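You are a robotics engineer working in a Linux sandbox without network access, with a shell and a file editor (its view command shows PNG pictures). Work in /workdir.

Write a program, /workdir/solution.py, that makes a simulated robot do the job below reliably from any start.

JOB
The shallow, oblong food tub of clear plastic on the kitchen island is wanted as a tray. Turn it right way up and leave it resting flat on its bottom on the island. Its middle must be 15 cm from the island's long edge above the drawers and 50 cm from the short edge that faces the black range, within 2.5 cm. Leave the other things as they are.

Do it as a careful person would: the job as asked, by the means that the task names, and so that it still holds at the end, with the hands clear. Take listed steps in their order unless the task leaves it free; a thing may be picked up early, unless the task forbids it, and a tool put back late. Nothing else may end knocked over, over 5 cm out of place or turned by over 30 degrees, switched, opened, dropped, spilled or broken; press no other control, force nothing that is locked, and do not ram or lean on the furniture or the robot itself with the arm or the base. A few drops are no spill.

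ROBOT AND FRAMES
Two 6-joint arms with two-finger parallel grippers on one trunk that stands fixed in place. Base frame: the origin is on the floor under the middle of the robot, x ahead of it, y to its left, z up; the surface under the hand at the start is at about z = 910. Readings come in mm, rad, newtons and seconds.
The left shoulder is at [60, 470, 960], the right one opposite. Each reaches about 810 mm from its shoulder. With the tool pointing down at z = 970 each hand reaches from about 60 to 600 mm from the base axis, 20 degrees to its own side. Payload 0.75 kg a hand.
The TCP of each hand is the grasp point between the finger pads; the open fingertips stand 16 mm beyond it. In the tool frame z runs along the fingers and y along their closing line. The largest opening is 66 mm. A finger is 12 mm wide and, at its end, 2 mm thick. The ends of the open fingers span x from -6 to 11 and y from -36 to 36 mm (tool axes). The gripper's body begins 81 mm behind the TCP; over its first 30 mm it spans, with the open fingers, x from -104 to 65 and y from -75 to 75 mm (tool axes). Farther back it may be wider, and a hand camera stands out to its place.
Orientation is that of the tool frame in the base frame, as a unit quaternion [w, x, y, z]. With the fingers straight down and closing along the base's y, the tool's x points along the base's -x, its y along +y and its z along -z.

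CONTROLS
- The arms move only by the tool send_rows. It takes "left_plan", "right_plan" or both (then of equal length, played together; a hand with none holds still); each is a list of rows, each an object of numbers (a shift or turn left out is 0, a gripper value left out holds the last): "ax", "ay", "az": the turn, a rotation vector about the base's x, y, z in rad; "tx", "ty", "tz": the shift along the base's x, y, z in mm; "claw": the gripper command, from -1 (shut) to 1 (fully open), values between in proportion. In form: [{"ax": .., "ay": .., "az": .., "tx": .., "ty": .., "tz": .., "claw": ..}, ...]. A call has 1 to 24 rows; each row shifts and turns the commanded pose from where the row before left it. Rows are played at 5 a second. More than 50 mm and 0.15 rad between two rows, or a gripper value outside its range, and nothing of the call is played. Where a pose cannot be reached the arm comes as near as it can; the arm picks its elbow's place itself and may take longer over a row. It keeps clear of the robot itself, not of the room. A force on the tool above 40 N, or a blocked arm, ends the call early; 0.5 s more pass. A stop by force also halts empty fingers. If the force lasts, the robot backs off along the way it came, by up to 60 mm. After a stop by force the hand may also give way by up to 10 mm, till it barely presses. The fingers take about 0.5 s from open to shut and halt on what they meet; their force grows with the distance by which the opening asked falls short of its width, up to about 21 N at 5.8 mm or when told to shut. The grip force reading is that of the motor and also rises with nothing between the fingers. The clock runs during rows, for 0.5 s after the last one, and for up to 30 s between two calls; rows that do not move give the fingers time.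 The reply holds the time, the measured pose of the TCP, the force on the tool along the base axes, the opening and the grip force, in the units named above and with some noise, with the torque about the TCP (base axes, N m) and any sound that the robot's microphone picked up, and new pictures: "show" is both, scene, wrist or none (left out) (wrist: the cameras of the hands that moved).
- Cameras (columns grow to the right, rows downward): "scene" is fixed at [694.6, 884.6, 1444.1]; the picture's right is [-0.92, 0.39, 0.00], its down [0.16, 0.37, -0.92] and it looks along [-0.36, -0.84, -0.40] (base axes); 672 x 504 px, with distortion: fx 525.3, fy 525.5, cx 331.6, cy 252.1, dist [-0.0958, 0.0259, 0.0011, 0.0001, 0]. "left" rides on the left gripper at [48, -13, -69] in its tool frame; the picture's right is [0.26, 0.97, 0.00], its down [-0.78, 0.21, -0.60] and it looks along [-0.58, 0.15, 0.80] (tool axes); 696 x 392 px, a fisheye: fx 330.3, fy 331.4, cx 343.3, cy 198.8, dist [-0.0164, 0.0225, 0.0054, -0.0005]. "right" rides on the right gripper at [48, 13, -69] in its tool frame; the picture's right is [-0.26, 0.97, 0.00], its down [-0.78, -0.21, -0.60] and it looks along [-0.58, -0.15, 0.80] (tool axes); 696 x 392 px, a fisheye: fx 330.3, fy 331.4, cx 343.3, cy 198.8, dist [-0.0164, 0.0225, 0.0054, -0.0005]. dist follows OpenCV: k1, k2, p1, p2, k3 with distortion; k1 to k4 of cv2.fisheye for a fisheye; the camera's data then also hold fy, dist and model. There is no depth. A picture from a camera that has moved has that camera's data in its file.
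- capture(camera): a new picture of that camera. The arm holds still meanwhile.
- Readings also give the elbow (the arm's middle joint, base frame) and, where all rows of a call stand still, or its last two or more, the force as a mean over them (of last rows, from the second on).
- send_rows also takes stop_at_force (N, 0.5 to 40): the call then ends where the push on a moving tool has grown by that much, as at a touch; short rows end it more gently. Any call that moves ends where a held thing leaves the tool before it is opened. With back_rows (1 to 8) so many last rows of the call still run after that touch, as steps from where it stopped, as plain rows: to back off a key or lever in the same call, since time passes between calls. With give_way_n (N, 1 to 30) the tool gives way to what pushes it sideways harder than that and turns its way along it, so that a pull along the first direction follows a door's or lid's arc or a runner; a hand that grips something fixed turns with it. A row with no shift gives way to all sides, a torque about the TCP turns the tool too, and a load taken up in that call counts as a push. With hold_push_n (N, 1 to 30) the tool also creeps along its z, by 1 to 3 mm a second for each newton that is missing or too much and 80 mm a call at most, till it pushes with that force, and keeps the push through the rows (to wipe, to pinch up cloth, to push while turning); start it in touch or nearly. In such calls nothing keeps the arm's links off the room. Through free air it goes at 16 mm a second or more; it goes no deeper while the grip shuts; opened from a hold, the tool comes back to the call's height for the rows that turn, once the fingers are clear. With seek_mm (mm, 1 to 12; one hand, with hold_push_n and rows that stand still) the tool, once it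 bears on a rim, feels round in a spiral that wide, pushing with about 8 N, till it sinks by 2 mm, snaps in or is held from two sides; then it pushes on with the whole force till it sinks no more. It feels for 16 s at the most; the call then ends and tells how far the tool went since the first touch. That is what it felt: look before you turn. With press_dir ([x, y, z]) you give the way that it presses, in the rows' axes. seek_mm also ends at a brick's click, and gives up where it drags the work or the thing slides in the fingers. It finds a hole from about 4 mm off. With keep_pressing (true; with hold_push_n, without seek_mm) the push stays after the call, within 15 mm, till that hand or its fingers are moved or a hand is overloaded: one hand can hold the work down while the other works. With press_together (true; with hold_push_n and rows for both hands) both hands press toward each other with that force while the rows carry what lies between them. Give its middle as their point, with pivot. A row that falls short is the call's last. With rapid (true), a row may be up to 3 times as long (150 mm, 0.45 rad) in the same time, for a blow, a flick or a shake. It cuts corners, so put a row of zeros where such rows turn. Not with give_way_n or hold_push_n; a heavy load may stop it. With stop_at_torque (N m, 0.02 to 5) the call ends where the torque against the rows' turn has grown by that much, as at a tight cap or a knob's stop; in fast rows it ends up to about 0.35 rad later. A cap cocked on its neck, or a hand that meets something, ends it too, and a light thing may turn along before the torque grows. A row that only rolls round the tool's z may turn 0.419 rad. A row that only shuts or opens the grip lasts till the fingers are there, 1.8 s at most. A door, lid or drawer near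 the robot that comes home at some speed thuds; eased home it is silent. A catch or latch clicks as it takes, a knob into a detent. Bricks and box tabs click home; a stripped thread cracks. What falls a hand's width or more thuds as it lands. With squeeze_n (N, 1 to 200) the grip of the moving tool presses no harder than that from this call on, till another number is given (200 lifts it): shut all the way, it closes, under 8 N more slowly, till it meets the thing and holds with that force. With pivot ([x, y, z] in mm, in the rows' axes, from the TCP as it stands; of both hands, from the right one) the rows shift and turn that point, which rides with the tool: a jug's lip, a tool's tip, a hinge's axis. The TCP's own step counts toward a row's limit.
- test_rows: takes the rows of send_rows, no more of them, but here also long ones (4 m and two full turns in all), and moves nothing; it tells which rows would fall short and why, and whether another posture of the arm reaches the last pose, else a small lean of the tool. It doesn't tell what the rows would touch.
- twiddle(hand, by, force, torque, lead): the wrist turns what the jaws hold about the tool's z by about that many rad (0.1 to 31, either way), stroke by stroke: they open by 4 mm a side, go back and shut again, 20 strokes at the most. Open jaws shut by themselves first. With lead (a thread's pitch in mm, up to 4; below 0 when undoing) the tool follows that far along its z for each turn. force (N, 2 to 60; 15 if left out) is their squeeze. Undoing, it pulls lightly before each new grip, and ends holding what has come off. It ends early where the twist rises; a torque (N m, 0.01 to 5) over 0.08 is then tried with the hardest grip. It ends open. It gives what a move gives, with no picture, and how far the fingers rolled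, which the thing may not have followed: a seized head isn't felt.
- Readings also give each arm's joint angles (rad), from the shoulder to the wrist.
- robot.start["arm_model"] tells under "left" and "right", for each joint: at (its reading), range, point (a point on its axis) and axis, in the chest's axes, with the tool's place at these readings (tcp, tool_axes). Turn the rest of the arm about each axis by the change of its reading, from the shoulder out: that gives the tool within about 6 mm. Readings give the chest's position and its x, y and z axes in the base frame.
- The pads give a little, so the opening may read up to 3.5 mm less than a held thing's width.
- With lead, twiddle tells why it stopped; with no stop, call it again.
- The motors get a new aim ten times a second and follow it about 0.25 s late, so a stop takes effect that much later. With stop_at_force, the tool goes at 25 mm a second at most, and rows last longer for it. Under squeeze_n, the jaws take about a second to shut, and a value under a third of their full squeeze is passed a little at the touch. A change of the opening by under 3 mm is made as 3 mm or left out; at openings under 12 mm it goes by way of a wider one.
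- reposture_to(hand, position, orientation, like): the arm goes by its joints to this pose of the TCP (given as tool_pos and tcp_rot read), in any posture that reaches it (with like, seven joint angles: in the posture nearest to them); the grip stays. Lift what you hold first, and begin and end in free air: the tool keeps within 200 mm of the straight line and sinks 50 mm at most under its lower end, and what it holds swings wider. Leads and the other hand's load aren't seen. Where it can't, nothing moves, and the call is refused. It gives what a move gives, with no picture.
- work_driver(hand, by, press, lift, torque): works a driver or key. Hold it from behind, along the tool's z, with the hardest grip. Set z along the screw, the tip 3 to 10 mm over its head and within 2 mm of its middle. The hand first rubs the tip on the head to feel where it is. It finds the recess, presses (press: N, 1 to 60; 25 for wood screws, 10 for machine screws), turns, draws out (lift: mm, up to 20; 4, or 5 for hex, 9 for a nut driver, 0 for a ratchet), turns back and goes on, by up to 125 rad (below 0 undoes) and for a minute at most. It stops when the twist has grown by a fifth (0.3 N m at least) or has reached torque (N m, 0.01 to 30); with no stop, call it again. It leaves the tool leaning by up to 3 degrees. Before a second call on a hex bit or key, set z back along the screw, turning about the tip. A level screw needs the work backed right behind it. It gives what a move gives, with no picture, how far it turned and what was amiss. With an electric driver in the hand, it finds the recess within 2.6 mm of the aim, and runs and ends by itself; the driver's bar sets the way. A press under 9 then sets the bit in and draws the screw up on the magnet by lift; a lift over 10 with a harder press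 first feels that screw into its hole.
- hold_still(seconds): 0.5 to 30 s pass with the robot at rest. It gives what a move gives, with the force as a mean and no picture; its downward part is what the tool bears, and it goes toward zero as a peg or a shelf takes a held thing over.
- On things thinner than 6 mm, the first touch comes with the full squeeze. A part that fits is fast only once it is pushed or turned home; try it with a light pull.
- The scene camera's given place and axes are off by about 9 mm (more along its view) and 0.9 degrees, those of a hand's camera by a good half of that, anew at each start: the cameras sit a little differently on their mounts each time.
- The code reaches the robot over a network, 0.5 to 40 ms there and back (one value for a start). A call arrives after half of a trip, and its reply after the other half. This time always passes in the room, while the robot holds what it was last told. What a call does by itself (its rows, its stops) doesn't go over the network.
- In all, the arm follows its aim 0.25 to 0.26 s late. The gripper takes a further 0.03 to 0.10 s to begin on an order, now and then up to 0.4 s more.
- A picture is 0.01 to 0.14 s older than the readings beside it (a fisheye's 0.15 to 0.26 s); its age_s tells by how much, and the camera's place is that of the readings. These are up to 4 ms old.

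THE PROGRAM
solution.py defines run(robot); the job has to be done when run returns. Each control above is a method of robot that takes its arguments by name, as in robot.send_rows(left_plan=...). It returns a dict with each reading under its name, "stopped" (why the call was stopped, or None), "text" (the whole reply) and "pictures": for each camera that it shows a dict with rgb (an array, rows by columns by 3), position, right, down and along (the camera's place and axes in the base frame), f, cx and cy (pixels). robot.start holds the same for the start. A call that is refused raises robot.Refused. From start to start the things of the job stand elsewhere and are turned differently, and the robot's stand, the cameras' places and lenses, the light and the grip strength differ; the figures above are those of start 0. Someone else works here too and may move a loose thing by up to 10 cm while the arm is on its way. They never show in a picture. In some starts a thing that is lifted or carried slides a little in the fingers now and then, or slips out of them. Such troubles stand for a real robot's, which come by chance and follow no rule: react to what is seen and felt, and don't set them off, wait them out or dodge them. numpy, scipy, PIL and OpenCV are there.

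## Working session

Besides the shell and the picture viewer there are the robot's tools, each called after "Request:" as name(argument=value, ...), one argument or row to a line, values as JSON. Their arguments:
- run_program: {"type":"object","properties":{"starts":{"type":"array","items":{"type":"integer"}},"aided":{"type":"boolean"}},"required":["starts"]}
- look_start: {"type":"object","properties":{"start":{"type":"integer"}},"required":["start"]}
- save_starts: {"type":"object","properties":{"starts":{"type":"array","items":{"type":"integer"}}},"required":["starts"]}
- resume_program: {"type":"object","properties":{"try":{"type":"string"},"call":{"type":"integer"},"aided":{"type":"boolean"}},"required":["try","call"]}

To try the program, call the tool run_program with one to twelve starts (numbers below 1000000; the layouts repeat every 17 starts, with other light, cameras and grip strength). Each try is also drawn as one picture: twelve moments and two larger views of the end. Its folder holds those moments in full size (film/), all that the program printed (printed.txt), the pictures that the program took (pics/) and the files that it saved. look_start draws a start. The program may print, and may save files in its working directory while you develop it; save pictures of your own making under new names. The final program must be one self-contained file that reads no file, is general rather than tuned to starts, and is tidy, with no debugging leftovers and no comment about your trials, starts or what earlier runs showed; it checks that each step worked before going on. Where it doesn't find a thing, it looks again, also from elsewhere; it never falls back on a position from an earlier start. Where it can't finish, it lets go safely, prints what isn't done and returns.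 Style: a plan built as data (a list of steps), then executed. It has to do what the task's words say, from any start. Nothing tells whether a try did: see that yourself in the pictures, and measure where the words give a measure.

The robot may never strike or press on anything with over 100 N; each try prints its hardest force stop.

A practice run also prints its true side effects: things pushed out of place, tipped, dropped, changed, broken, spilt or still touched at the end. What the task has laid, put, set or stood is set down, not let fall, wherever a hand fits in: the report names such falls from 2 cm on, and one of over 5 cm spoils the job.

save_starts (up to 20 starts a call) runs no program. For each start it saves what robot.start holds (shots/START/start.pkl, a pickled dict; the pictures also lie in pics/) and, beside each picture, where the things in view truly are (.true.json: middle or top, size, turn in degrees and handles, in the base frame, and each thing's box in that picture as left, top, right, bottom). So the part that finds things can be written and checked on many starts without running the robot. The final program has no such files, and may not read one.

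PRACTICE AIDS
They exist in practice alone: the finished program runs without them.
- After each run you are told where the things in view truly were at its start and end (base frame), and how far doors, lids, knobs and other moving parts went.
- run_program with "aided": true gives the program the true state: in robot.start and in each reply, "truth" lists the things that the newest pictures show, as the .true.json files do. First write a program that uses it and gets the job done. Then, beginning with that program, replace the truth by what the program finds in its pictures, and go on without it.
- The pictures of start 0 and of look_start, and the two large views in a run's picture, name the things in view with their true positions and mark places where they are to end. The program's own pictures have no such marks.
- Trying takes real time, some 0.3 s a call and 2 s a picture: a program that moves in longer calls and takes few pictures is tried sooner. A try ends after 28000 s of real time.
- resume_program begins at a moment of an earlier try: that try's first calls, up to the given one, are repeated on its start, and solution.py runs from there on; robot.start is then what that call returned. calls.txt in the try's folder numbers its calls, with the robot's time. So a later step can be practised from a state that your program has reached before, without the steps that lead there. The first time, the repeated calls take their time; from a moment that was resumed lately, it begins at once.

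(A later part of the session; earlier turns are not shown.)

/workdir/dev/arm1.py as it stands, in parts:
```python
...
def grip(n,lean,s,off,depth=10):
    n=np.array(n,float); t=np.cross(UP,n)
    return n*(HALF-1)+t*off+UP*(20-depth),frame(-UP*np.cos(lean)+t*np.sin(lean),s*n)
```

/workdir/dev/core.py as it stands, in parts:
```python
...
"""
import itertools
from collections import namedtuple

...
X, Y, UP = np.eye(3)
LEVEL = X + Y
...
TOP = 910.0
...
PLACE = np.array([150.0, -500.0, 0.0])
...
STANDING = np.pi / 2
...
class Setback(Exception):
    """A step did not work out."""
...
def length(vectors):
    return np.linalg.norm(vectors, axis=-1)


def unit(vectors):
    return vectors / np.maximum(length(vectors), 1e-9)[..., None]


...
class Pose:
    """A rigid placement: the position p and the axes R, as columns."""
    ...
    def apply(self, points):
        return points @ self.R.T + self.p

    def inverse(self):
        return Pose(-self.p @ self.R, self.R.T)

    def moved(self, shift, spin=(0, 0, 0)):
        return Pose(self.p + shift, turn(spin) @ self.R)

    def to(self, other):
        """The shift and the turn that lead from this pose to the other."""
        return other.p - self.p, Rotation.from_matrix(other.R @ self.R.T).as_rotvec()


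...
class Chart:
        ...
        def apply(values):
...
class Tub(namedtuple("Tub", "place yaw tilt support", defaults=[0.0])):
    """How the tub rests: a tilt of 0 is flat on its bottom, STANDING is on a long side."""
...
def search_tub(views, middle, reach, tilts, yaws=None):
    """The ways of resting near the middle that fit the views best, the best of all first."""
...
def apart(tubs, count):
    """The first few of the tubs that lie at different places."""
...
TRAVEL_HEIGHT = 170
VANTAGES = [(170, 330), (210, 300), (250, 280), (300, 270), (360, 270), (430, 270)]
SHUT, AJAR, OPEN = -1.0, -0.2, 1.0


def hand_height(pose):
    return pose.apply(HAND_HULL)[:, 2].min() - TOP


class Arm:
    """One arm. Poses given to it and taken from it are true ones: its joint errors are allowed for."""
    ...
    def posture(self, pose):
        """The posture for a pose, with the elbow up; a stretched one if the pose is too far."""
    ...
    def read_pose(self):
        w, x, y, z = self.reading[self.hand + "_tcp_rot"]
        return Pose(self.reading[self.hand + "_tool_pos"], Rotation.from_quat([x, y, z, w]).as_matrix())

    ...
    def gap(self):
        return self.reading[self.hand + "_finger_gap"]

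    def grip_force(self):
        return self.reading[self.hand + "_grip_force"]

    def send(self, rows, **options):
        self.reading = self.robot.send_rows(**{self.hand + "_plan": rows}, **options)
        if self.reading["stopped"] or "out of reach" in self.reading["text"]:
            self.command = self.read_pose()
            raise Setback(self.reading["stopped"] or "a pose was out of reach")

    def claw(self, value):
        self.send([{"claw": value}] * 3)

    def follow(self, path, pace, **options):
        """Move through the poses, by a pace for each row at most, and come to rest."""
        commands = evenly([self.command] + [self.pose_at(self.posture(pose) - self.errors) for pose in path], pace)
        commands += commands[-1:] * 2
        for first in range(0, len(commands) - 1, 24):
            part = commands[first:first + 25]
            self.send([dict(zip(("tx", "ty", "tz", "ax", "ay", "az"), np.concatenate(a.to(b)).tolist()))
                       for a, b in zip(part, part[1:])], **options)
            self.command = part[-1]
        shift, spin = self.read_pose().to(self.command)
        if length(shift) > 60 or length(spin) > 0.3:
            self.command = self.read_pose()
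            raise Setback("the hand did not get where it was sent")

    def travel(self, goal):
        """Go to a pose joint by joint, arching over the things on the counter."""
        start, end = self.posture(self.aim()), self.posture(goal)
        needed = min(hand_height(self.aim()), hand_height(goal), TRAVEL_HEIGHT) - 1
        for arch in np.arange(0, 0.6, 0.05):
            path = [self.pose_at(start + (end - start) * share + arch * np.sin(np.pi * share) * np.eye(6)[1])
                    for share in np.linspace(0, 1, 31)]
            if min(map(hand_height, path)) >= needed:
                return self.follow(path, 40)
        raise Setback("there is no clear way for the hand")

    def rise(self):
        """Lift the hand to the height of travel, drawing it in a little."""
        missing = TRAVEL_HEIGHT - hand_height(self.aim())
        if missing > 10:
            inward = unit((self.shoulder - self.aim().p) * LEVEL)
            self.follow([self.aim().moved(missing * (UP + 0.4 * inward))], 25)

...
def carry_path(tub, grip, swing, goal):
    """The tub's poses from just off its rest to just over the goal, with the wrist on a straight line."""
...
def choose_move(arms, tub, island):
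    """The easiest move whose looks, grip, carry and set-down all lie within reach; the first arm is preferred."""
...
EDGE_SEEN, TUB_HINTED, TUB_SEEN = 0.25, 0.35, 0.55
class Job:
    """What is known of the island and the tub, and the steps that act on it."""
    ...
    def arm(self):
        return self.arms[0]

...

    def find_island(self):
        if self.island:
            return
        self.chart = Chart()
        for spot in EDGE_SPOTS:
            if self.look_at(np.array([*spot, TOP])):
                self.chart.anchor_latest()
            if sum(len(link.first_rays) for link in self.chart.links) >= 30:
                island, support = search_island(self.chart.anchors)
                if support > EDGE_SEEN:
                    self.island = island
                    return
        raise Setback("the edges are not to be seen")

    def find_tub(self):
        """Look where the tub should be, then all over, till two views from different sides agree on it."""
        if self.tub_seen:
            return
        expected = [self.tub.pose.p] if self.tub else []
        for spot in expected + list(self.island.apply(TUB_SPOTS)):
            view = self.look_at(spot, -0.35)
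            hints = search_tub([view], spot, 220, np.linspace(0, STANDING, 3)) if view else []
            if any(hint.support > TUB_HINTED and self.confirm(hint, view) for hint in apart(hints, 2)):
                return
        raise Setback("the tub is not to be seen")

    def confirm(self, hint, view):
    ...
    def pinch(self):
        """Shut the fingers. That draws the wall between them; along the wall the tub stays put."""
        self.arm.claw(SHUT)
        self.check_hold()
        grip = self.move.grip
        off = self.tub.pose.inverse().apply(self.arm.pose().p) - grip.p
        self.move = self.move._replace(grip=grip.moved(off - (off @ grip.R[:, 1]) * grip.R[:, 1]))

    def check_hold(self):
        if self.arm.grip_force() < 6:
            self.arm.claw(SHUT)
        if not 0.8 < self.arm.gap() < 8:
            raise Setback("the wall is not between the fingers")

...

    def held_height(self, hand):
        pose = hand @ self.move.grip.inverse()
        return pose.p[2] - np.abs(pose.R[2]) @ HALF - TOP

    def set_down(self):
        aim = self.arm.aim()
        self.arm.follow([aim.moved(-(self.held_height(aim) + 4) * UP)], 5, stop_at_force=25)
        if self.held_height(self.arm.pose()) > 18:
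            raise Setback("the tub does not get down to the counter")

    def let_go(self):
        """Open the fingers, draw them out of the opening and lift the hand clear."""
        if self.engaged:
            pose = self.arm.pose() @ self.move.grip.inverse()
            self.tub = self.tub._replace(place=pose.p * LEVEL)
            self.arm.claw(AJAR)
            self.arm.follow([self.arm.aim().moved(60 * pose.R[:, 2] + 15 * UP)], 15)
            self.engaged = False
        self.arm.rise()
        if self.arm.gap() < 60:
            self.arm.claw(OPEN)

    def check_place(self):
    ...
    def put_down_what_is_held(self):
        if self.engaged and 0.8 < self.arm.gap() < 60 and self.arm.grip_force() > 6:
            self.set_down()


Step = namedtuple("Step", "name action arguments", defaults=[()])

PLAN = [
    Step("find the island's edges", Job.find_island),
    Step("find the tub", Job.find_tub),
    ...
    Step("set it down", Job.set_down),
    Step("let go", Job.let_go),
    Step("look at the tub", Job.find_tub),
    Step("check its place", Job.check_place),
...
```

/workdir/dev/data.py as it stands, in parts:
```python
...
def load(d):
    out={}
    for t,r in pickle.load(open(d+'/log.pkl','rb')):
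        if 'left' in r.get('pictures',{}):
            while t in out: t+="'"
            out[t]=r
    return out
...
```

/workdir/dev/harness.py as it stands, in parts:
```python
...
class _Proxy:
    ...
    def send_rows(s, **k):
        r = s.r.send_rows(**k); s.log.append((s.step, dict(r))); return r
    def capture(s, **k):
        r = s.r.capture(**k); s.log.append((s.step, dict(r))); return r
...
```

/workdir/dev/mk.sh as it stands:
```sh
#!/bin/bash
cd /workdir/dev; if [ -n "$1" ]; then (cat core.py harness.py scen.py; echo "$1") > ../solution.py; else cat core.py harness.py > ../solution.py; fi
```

```bash
cd /workdir/dev; cp core.py core_v1.py; python3 - <<'E'
s=open('core.py').read()
def rep(a,b):
    global s
    assert s.count(a)==1,(s.count(a),a)
    s=s.replace(a,b)
rep('''import itertools
from collections''','''import contextlib
import itertools
from collections''')
rep('''    def send(self, rows, **options):
        self.reading = self.robot.send_rows(**{self.hand + "_plan": rows}, **options)
        if self.reading["stopped"] or "out of reach" in self.reading["text"]:
            self.command = self.read_pose()
            raise Setback(self.reading["stopped"] or "a pose was out of reach")
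''','''    def send(self, rows, **options):
        self.reading = self.robot.send_rows(**{self.hand + "_plan": rows}, **options)
        if self.reading["stopped"]:
            self.command = self.read_pose()
            raise Setback(self.reading["stopped"])
''')
rep('''            self.command = part[-1]
        shift, spin = self.read_pose().to(self.command)
        if length(shift) > 60 or length(spin) > 0.3:
            self.command = self.read_pose()
            raise Setback("the hand did not get where it was sent")
''','''            self.command = part[-1]
            if "out of reach" in self.reading["text"]:
                break
        shift, spin = self.read_pose().to(commands[-1])
        if length(shift) > 45 or length(spin) > 0.25:
            self.command = self.read_pose()
            raise Setback("the hand did not get where it was sent")

    def reset_command(self):
        """After a stop it is not known just where the command lies; an absolute move settles that."""
        pose = self.read_pose()
        self.reading = self.robot.reposture_to(
            hand=self.hand, position=self.reading[self.hand + "_tool_pos"],
            orientation=self.reading[self.hand + "_tcp_rot"], like=self.reading[self.hand + "_joint angles"])
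        self.command = pose
''')
rep('''            hints = search_tub([view], spot, 220, np.linspace(0, STANDING, 3)) if view else []
            if any(hint.support > TUB_HINTED and self.confirm(hint, view) for hint in apart(hints, 2)):
                return
''','''            hints = search_tub([view], spot, 220, np.linspace(0, STANDING, 3)) if view else []
            hints = [hint for hint in hints if hint.support > TUB_HINTED and self.on_island(hint.place)]
            if any(self.confirm(hint, view) for hint in apart(hints, 2)):
                return
''')
rep('''    def find_island(self):
''','''    def on_island(self, place):
        inward, toward_range, _ = self.island.inverse().apply(place)
        return inward > 0 > toward_range

    def find_island(self):
''')
rep('''        aim = self.arm.aim()
        self.arm.follow([aim.moved(-(self.held_height(aim) + 4) * UP)], 5, stop_at_force=25)
        if self.held_height''','''        """Lower the tub till it is down; a stop at the touch is as good as the end of the way."""
        aim = self.arm.aim()
        with contextlib.suppress(Setback):
            self.arm.follow([aim.moved(-(self.held_height(aim) + 4) * UP)], 5, stop_at_force=25)
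        if self.held_height''')
rep('''    def let_go(self):
        """Open the fingers, draw them out of the opening and lift the hand clear."""
        if self.engaged:
            pose = self.arm.pose() @ self.move.grip.inverse()
            self.tub = self.tub._replace(place=pose.p * LEVEL)
            self.arm.claw(AJAR)
            self.arm.follow([self.arm.aim().moved(60 * pose.R[:, 2] + 15 * UP)], 15)
            self.engaged = False
        self.arm.rise()
        if self.arm.gap() < 60:
            self.arm.claw(OPEN)
''','''    def release(self):
        if self.engaged and self.arm.gap() < 20:
            self.tub = self.tub._replace(place=self.held_pose(self.arm.pose()).p * LEVEL)
            self.arm.claw(AJAR)
            if self.arm.gap() < 15:
                raise Setback("the fingers do not open")

    def withdraw(self):
        if self.engaged:
            self.engaged = False
            aim = self.arm.aim()
            self.arm.follow([aim.moved(60 * self.held_pose(aim).R[:, 2] + 15 * UP)], 15)

    def lift_hand(self):
        self.arm.rise()

    def open_hand(self):
        if self.arm.gap() < 60:
            self.arm.claw(OPEN)

    def reset_command(self):
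        self.arm.reset_command()
''')
rep('''    def held_height(self, hand):
        pose = hand @ self.move.grip.inverse()
''','''    def held_pose(self, hand):
        return hand @ self.move.grip.inverse()

    def held_height(self, hand):
        pose = self.held_pose(hand)
''')
rep('''PLAN = [
''','''LETTING_GO = [
    Step("release the wall", Job.release),
    Step("draw the fingers out", Job.withdraw),
    Step("lift the hand clear", Job.lift_hand),
    Step("open the hand", Job.open_hand),
]

PLAN = [
''')
rep('''    Step("let go", Job.let_go),
    Step("look at''','''    *LETTING_GO,
    Step("look at''')
rep('''    Step("let go", Job.let_go),
]''','''    *LETTING_GO,
    Step("reset the arm's command", Job.reset_command),
]''')
open('core.py','w').write(s)
h=open('harness.py').read()
h=h.replace('''    def capture(s, **k):''','''    def reposture_to(s, **k):
        r = s.r.reposture_to(**k); s.log.append((s.step, dict(r))); return r
    def capture(s, **k):''')
open('harness.py','w').write(h)
E
cat > t13.py <<'E'
from core import *
import pickle
np.set_printoptions(suppress=True,linewidth=200,precision=2)
class R: pass
r=R(); r.start=pickle.load(open('../shots/0/start.pkl','rb')); arms=[Arm(r,'left'),Arm(r,'right')]
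for cx,cy in ((260,470),(310,420),(260,420),(310,520),(260,520),(310,470)):
  for dx,dy in ((0,0),(-50,0),(-90,0),(-50,70),(-50,-70),(0,95)):
    isl=Pose((cx,cy,TOP),np.eye(3)); tub=Tub(np.array([cx+357+dx,cy-270+dy,0.]),np.radians(89),STANDING)
    try: m=choose_move(arms,tub,isl)
    except Setback: print('none'); continue
    a=m.arm; h=carry_path(tub,m.grip,m.swing,isl.apply(PLACE))[0].moved(-42*UP)@m.grip
    w=h.moved(60*tub.pose.R[:,2]+15*UP); miss=TRAVEL_HEIGHT-hand_height(w); up=w.moved(miss*(UP+.4*unit((a.shoulder-w.p)*LEVEL)))
    print((cx,cy),(dx,dy),a.hand,h.R[:,2],a.posture(h)[2:],a.posture(w)[2:],a.posture(up)[2:])
E
python3 t13.py
```

```text
(260, 470) (0, 0) left [ 0.71 -0.01 -0.71] [1.56 0.7  0.5  2.18] [1.75 0.77 0.53 2.06] [1.64 0.52 0.84 2.37]
(260, 470) (-50, 0) left [ 0.71 -0.01 -0.71] [1.74 0.81 0.5  2.02] [1.91 0.85 0.57 1.92] [1.77 0.57 0.89 2.27]
(260, 470) (-90, 0) left [ 0.71 -0.01 -0.71] [1.87 0.89 0.52 1.89] [2.02 0.9  0.62 1.82] [1.86 0.62 0.96 2.18]
(260, 470) (-50, 70) left [ 0.71 -0.01 -0.71] [1.86 0.69 0.37 2.25] [2.03 0.73 0.43 2.17] [1.87 0.42 0.81 2.53]
(260, 470) (-50, -70) left [ 0.71 -0.01 -0.71] [1.58 0.83 0.63 1.91] [1.74 0.87 0.7  1.8 ] [1.63 0.66 0.98 2.11]
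(260, 470) (0, 95) left [ 0.71 -0.01 -0.71] [1.7  0.47 0.35 2.54] [1.9  0.54 0.37 2.45] [1.76 0.29 0.73 2.72]
(310, 420) (0, 0) left [ 0.71 -0.01 -0.71] [1.23 0.62 0.62 2.25] [1.46 0.71 0.62 2.11] [1.38 0.53 0.88 2.35]
(310, 420) (-50, 0) left [ 0.71 -0.01 -0.71] [1.45 0.73 0.59 2.09] [1.64 0.8  0.63 1.96] [1.54 0.59 0.9  2.25]
(310, 420) (-90, 0) left [ 0.71 -0.01 -0.71] [1.6  0.81 0.59 1.96] [1.76 0.86 0.65 1.85] [1.65 0.63 0.94 2.17]
(310, 420) (-50, 70) left [ 0.71 -0.01 -0.71] [1.6  0.67 0.47 2.23] [1.79 0.75 0.5  2.11] [1.67 0.48 0.81 2.43]
(310, 420) (-50, -70) left [ 0.71 -0.01 -0.71] [1.24 0.73 0.73 2.03] [1.44 0.8  0.76 1.9 ] [1.36 0.64 1.   2.14]
(310, 420) (0, 95) left [ 0.71 -0.01 -0.71] [1.43 0.5  0.46 2.47] [1.65 0.59 0.46 2.35] [1.55 0.37 0.76 2.6 ]
(260, 420) (0, 0) left [ 0.71 -0.01 -0.71] [1.45 0.73 0.59 2.09] [1.64 0.8  0.63 1.96] [1.54 0.59 0.9  2.25]
(260, 420) (-50, 0) left [ 0.71 -0.01 -0.71] [1.63 0.83 0.59 1.93] [1.79 0.87 0.66 1.83] [1.67 0.64 0.95 2.14]
(260, 420) (-90, 0) left [ 0.71 -0.01 -0.71] [1.76 0.9  0.61 1.81] [1.9  0.91 0.71 1.73] [1.76 0.68 1.02 2.06]
(260, 420) (-50, 70) left [ 0.71 -0.01 -0.71] [1.78 0.79 0.46 2.06] [1.95 0.83 0.53 1.97] [1.8  0.54 0.87 2.33]
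(260, 420) (-50, -70) left [ 0.71 -0.01 -0.71] [1.43 0.82 0.73 1.88] [1.59 0.86 0.79 1.77] [1.49 0.69 1.04 2.03]
(260, 420) (0, 95) left [ 0.71 -0.01 -0.71] [1.64 0.62 0.42 2.31] [1.83 0.7  0.45 2.2 ] [1.71 0.43 0.78 2.52]
(310, 520) (0, 0) left [ 0.71 -0.01 -0.71] [1.43 0.48 0.46 2.49] [1.66 0.58 0.45 2.36] [1.56 0.36 0.76 2.62]
(310, 520) (-50, 0) left [ 0.71 -0.01 -0.71] [1.65 0.61 0.42 2.33] [1.84 0.69 0.44 2.22] [1.72 0.42 0.78 2.54]
(310, 520) (-90, 0) left [ 0.71 -0.01 -0.71] [1.8  0.72 0.4  2.2 ] [1.97 0.76 0.46 2.1 ] [1.82 0.46 0.82 2.47]
(310, 520) (-50, 70) left [ 0.71 -0.01 -0.71] [1.72 0.35 0.32 2.7 ] [1.92 0.41 0.33 2.62] [1.78 0.21 0.72 2.84]
(310, 520) (-50, -70) left [ 0.71 -0.01 -0.71] [1.52 0.71 0.54 2.14] [1.71 0.79 0.57 2.01] [1.6  0.55 0.86 2.32]
(310, 520) (0, 95) left [ 0.71 -0.01 -0.71] [1.31 0.6  0.57 2.29] [1.54 0.7  0.57 2.15] [1.45 0.5  0.85 2.4 ]
(260, 520) (0, 0) left [ 0.71 -0.01 -0.71] [1.65 0.61 0.42 2.33] [1.84 0.69 0.44 2.22] [1.72 0.42 0.78 2.54]
(260, 520) (-50, 0) left [ 0.71 -0.01 -0.71] [1.83 0.74 0.4  2.16] [2.   0.78 0.47 2.08] [1.85 0.47 0.83 2.45]
(260, 520) (-90, 0) left [ 0.71 -0.01 -0.71] [1.97 0.83 0.42 2.04] [2.12 0.83 0.51 1.98] [1.93 0.52 0.9  2.36]
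(260, 520) (-50, 70) left [ 0.71 -0.01 -0.71] [1.91 0.46 0.29 2.57] [2.08 0.49 0.34 2.51] [1.91 0.25 0.76 2.79]
(260, 520) (-50, -70) left [ 0.71 -0.01 -0.71] [1.7  0.82 0.54 1.98] [1.87 0.86 0.61 1.87] [1.73 0.6  0.92 2.21]
(260, 520) (0, 95) left [ 0.71 -0.01 -0.71] [1.52 0.72 0.54 2.12] [1.71 0.79 0.58 2.  ] [1.61 0.56 0.87 2.3 ]
(310, 470) (0, 0) left [ 0.71 -0.01 -0.71] [1.35 0.57 0.53 2.34] [1.58 0.67 0.53 2.21] [1.49 0.46 0.82 2.47]
(310, 470) (-50, 0) left [ 0.71 -0.01 -0.71] [1.56 0.7  0.5  2.18] [1.75 0.77 0.53 2.06] [1.64 0.52 0.84 2.37]
(310, 470) (-90, 0) left [ 0.71 -0.01 -0.71] [1.71 0.79 0.5  2.05] [1.88 0.84 0.56 1.94] [1.75 0.56 0.88 2.29]
(310, 470) (-50, 70) left [ 0.71 -0.01 -0.71] [1.67 0.56 0.38 2.41] [1.87 0.63 0.41 2.31] [1.74 0.36 0.76 2.62]
(310, 470) (-50, -70) left [ 0.71 -0.01 -0.71] [1.39 0.73 0.63 2.07] [1.59 0.8  0.66 1.94] [1.49 0.61 0.93 2.21]
(310, 470) (0, 95) left [ 0.71 -0.01 -0.71] [1.49 0.35 0.4  2.68] [1.71 0.43 0.38 2.58] [1.61 0.25 0.72 2.79]
```

```bash
cd /workdir/dev; python3 - <<'E'
s=open('core.py').read()
def rep(a,b):
    global s
    assert s.count(a)==1,(s.count(a),a)
    s=s.replace(a,b)
rep('''            if "out of reach" in self.reading["text"]:
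                break
        shift, spin = self.read_pose().to(commands[-1])
''','''        shift, spin = self.read_pose().to(self.command)
''')
rep('''SHUT, AJAR, OPEN = -1.0, -0.2, 1.0
''','''WIDEST_GAP = 66.0
HOLDING_FORCE = 6.0
''')
rep('''    def claw(self, value):
        self.send([{"claw": value}] * 3)
''','''    def is_squeezing(self):
        return self.reading[self.hand + "_grip_force"] > HOLDING_FORCE

    def shut(self):
        self.send([{"claw": -1.0}] * 3)

    def open(self, gap=WIDEST_GAP):
        gap = min(gap, WIDEST_GAP)
        self.send([{"claw": 2 * gap / WIDEST_GAP - 1}] * 3)
        if self.gap() < gap - 6:
            raise Setback("the fingers do not open")
''')
rep('''    def grip_force(self):
        return self.reading[self.hand + "_grip_force"]

''','')
rep('''        self.arm.claw(SHUT)
        self.check_hold()
''','''        self.arm.shut()
        self.check_hold()
''')
rep('''        if self.arm.grip_force() < 6:
            self.arm.claw(SHUT)
''','''        if not self.arm.is_squeezing():
            self.arm.shut()
''')
rep('''        if self.engaged and self.arm.gap() < 20:
            self.tub = self.tub._replace(place=self.held_pose(self.arm.pose()).p * LEVEL)
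            self.arm.claw(AJAR)
            if self.arm.gap() < 15:
                raise Setback("the fingers do not open")
''','''        if self.engaged:
            self.tub = self.tub._replace(place=self.held_pose(self.arm.pose()).p * LEVEL)
            self.arm.open(self.arm.gap() + 24)
''')
rep('''        if self.arm.gap() < 60:
            self.arm.claw(OPEN)
''','''        if self.arm.gap() < WIDEST_GAP - 2:
            self.arm.open()
''')
rep('''        if self.engaged and 0.8 < self.arm.gap() < 60 and self.arm.grip_force() > 6:
''','''        if self.engaged and self.arm.gap() > 0.8 and self.arm.is_squeezing():
''')
open('core.py','w').write(s)
h=open('harness.py').read()
h=h.replace('arm.grip_force()','r[arm.hand + "_grip_force"]')
open('harness.py','w').write(h)
E
grep -n "SHUT\|AJAR\|OPEN\b" core.py; ./mk.sh 'SALT=0; KINDS=["drop"]; DROPS=[3,5,7,7,9,11]'; python3 -c "import ast;ast.parse(open('/workdir/solution.py').read())"; python3 -m pyflakes core.py 2>/dev/null
```

```text
(no output)
```

Request:
run_program(
  starts=[3,0,5,7,13,14],
  aided=true,
)

```text
start 3: the program ran to its end; ended at 103 s after 53 calls; force stops 0; side effects: none; picture: runs/012_start3/film.png
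truly, at the start (base frame, mm): clear food tub middle [617.0, 200.0, 965.0], turned 89.0 degrees; island far edge top [395.0, -140.0, 910.0], turned 90.0 degrees
truly, at the end (base frame, mm): clear food tub middle [410.0, -34.0, 930.0], turned 139.0 degrees; island far edge top [395.0, -140.0, 910.0], turned 90.0 degrees
truly, parts that move: shampoo pump bottle pump slides from 0 (shut) to 13 (open) mm: -0 at the start, -0 to -0 on the way, -0 at the end
Setback-scenario drop at row 7
Setback at lift the tub: simulated: the held thing left the tool
Setback at put down what is held: the tub does not get down to the counter
Done: the tub rests flat on its bottom, 3 mm from its place.

start 0: the program ran to its end; ended at 136 s after 73 calls; force stops 0; side effects: none; picture: runs/012_start0/film.png
truly, at the start (base frame, mm): clear food tub middle [617.0, 200.0, 965.0], turned 89.0 degrees; island far edge top [395.0, -140.0, 910.0], turned 90.0 degrees; sugar bowl middle [656.0, -300.0, 944.0], turned 165.0 degrees
truly, at the end (base frame, mm): clear food tub middle [413.0, -33.0, 930.0], turned 140.0 degrees; island far edge top [395.0, -140.0, 910.0], turned 90.0 degrees; sugar bowl middle [656.0, -300.0, 944.0], turned 165.0 degrees
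truly, parts that move: island right cabinet drawer slides from 0 (shut) to 490 (open) mm: 0 at the start, 0 to 0 on the way, 0 at the end; shampoo pump bottle pump slides from 0 (shut) to 13 (open) mm: -0 at the start, -0 to -0 on the way, -0 at the end
Setback-scenario drop at row 7
Setback at lift the tub: simulated: the held thing left the tool
Setback at check its place: the tub lies 21 mm off its place
Done: the tub rests flat on its bottom, 2 mm from its place.

start 5: the program ran to its end; ended at 102 s after 53 calls; force stops 0; side effects: none; picture: runs/012_start5/film.png
truly, at the start (base frame, mm): clear food tub middle [617.0, 150.0, 965.0], turned 89.0 degrees; island far edge top [395.0, -190.0, 910.0], turned 90.0 degrees
truly, at the end (base frame, mm): clear food tub middle [408.0, -88.0, 930.0], turned 159.0 degrees; island far edge top [395.0, -190.0, 910.0], turned 90.0 degrees
truly, parts that move: island right cabinet drawer slides from 0 (shut) to 490 (open) mm: 0 at the start, 0 to 0 on the way, 0 at the end; shampoo pump bottle pump slides from 0 (shut) to 13 (open) mm: -0 at the start, -0 to -0 on the way, -0 at the end
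Setback-scenario drop at row 7
Setback at lift the tub: simulated: the held thing left the tool
Done: the tub rests flat on its bottom, 7 mm from its place.

start 7: the program ran to its end; ended at 96 s after 52 calls; force stops 0; side effects: none; picture: runs/012_start7/film.png
truly, at the start (base frame, mm): clear food tub middle [617.0, 250.0, 965.0], turned 89.0 degrees; island far edge top [395.0, -90.0, 910.0], turned 90.0 degrees
truly, at the end (base frame, mm): clear food tub middle [413.0, 18.0, 930.0], turned 126.0 degrees; island far edge top [395.0, -90.0, 910.0], turned 90.0 degrees
truly, parts that move: shampoo pump bottle pump slides from 0 (shut) to 13 (open) mm: -0 at the start, -0 to -0 on the way, -0 at the end
Setback-scenario drop at row 9
Setback at turn it right way up and carry it: simulated: the held thing left the tool
Done: the tub rests flat on its bottom, 2 mm from its place.

start 13: the program ran to its end; ended at 104 s after 53 calls; force stops 0; side effects: none; picture: runs/012_start13/film.png
truly, at the start (base frame, mm): clear food tub middle [667.0, 150.0, 965.0], turned 89.0 degrees; island far edge top [445.0, -190.0, 910.0], turned 90.0 degrees
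truly, at the end (base frame, mm): clear food tub middle [456.0, -85.0, 930.0], turned 168.0 degrees; island far edge top [445.0, -190.0, 910.0], turned 90.0 degrees
truly, parts that move: island right cabinet drawer slides from 0 (shut) to 490 (open) mm: 0 at the start, 0 to 0 on the way, 0 at the end; shampoo pump bottle pump slides from 0 (shut) to 13 (open) mm: -0 at the start, -0 to -0 on the way, -0 at the end
Setback-scenario drop at row 7
Setback at lift the tub: simulated: the held thing left the tool
Done: the tub rests flat on its bottom, 7 mm from its place.

start 14: the program ran to its end; ended at 98 s after 52 calls; force stops 0; side effects: none; picture: runs/012_start14/film.png
truly, at the start (base frame, mm): clear food tub middle [617.0, 200.0, 965.0], turned 89.0 degrees; island far edge top [395.0, -140.0, 910.0], turned 90.0 degrees
truly, at the end (base frame, mm): clear food tub middle [409.0, -31.0, 930.0], turned 139.0 degrees; island far edge top [395.0, -140.0, 910.0], turned 90.0 degrees
truly, parts that move: shampoo pump bottle pump slides from 0 (shut) to 13 (open) mm: -0 at the start, -0 to -0 on the way, -0 at the end
Setback-scenario drop at row 11
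Setback at turn it right way up and carry it: simulated: the held thing left the tool
Done: the tub rests flat on its bottom, 2 mm from its place.
```

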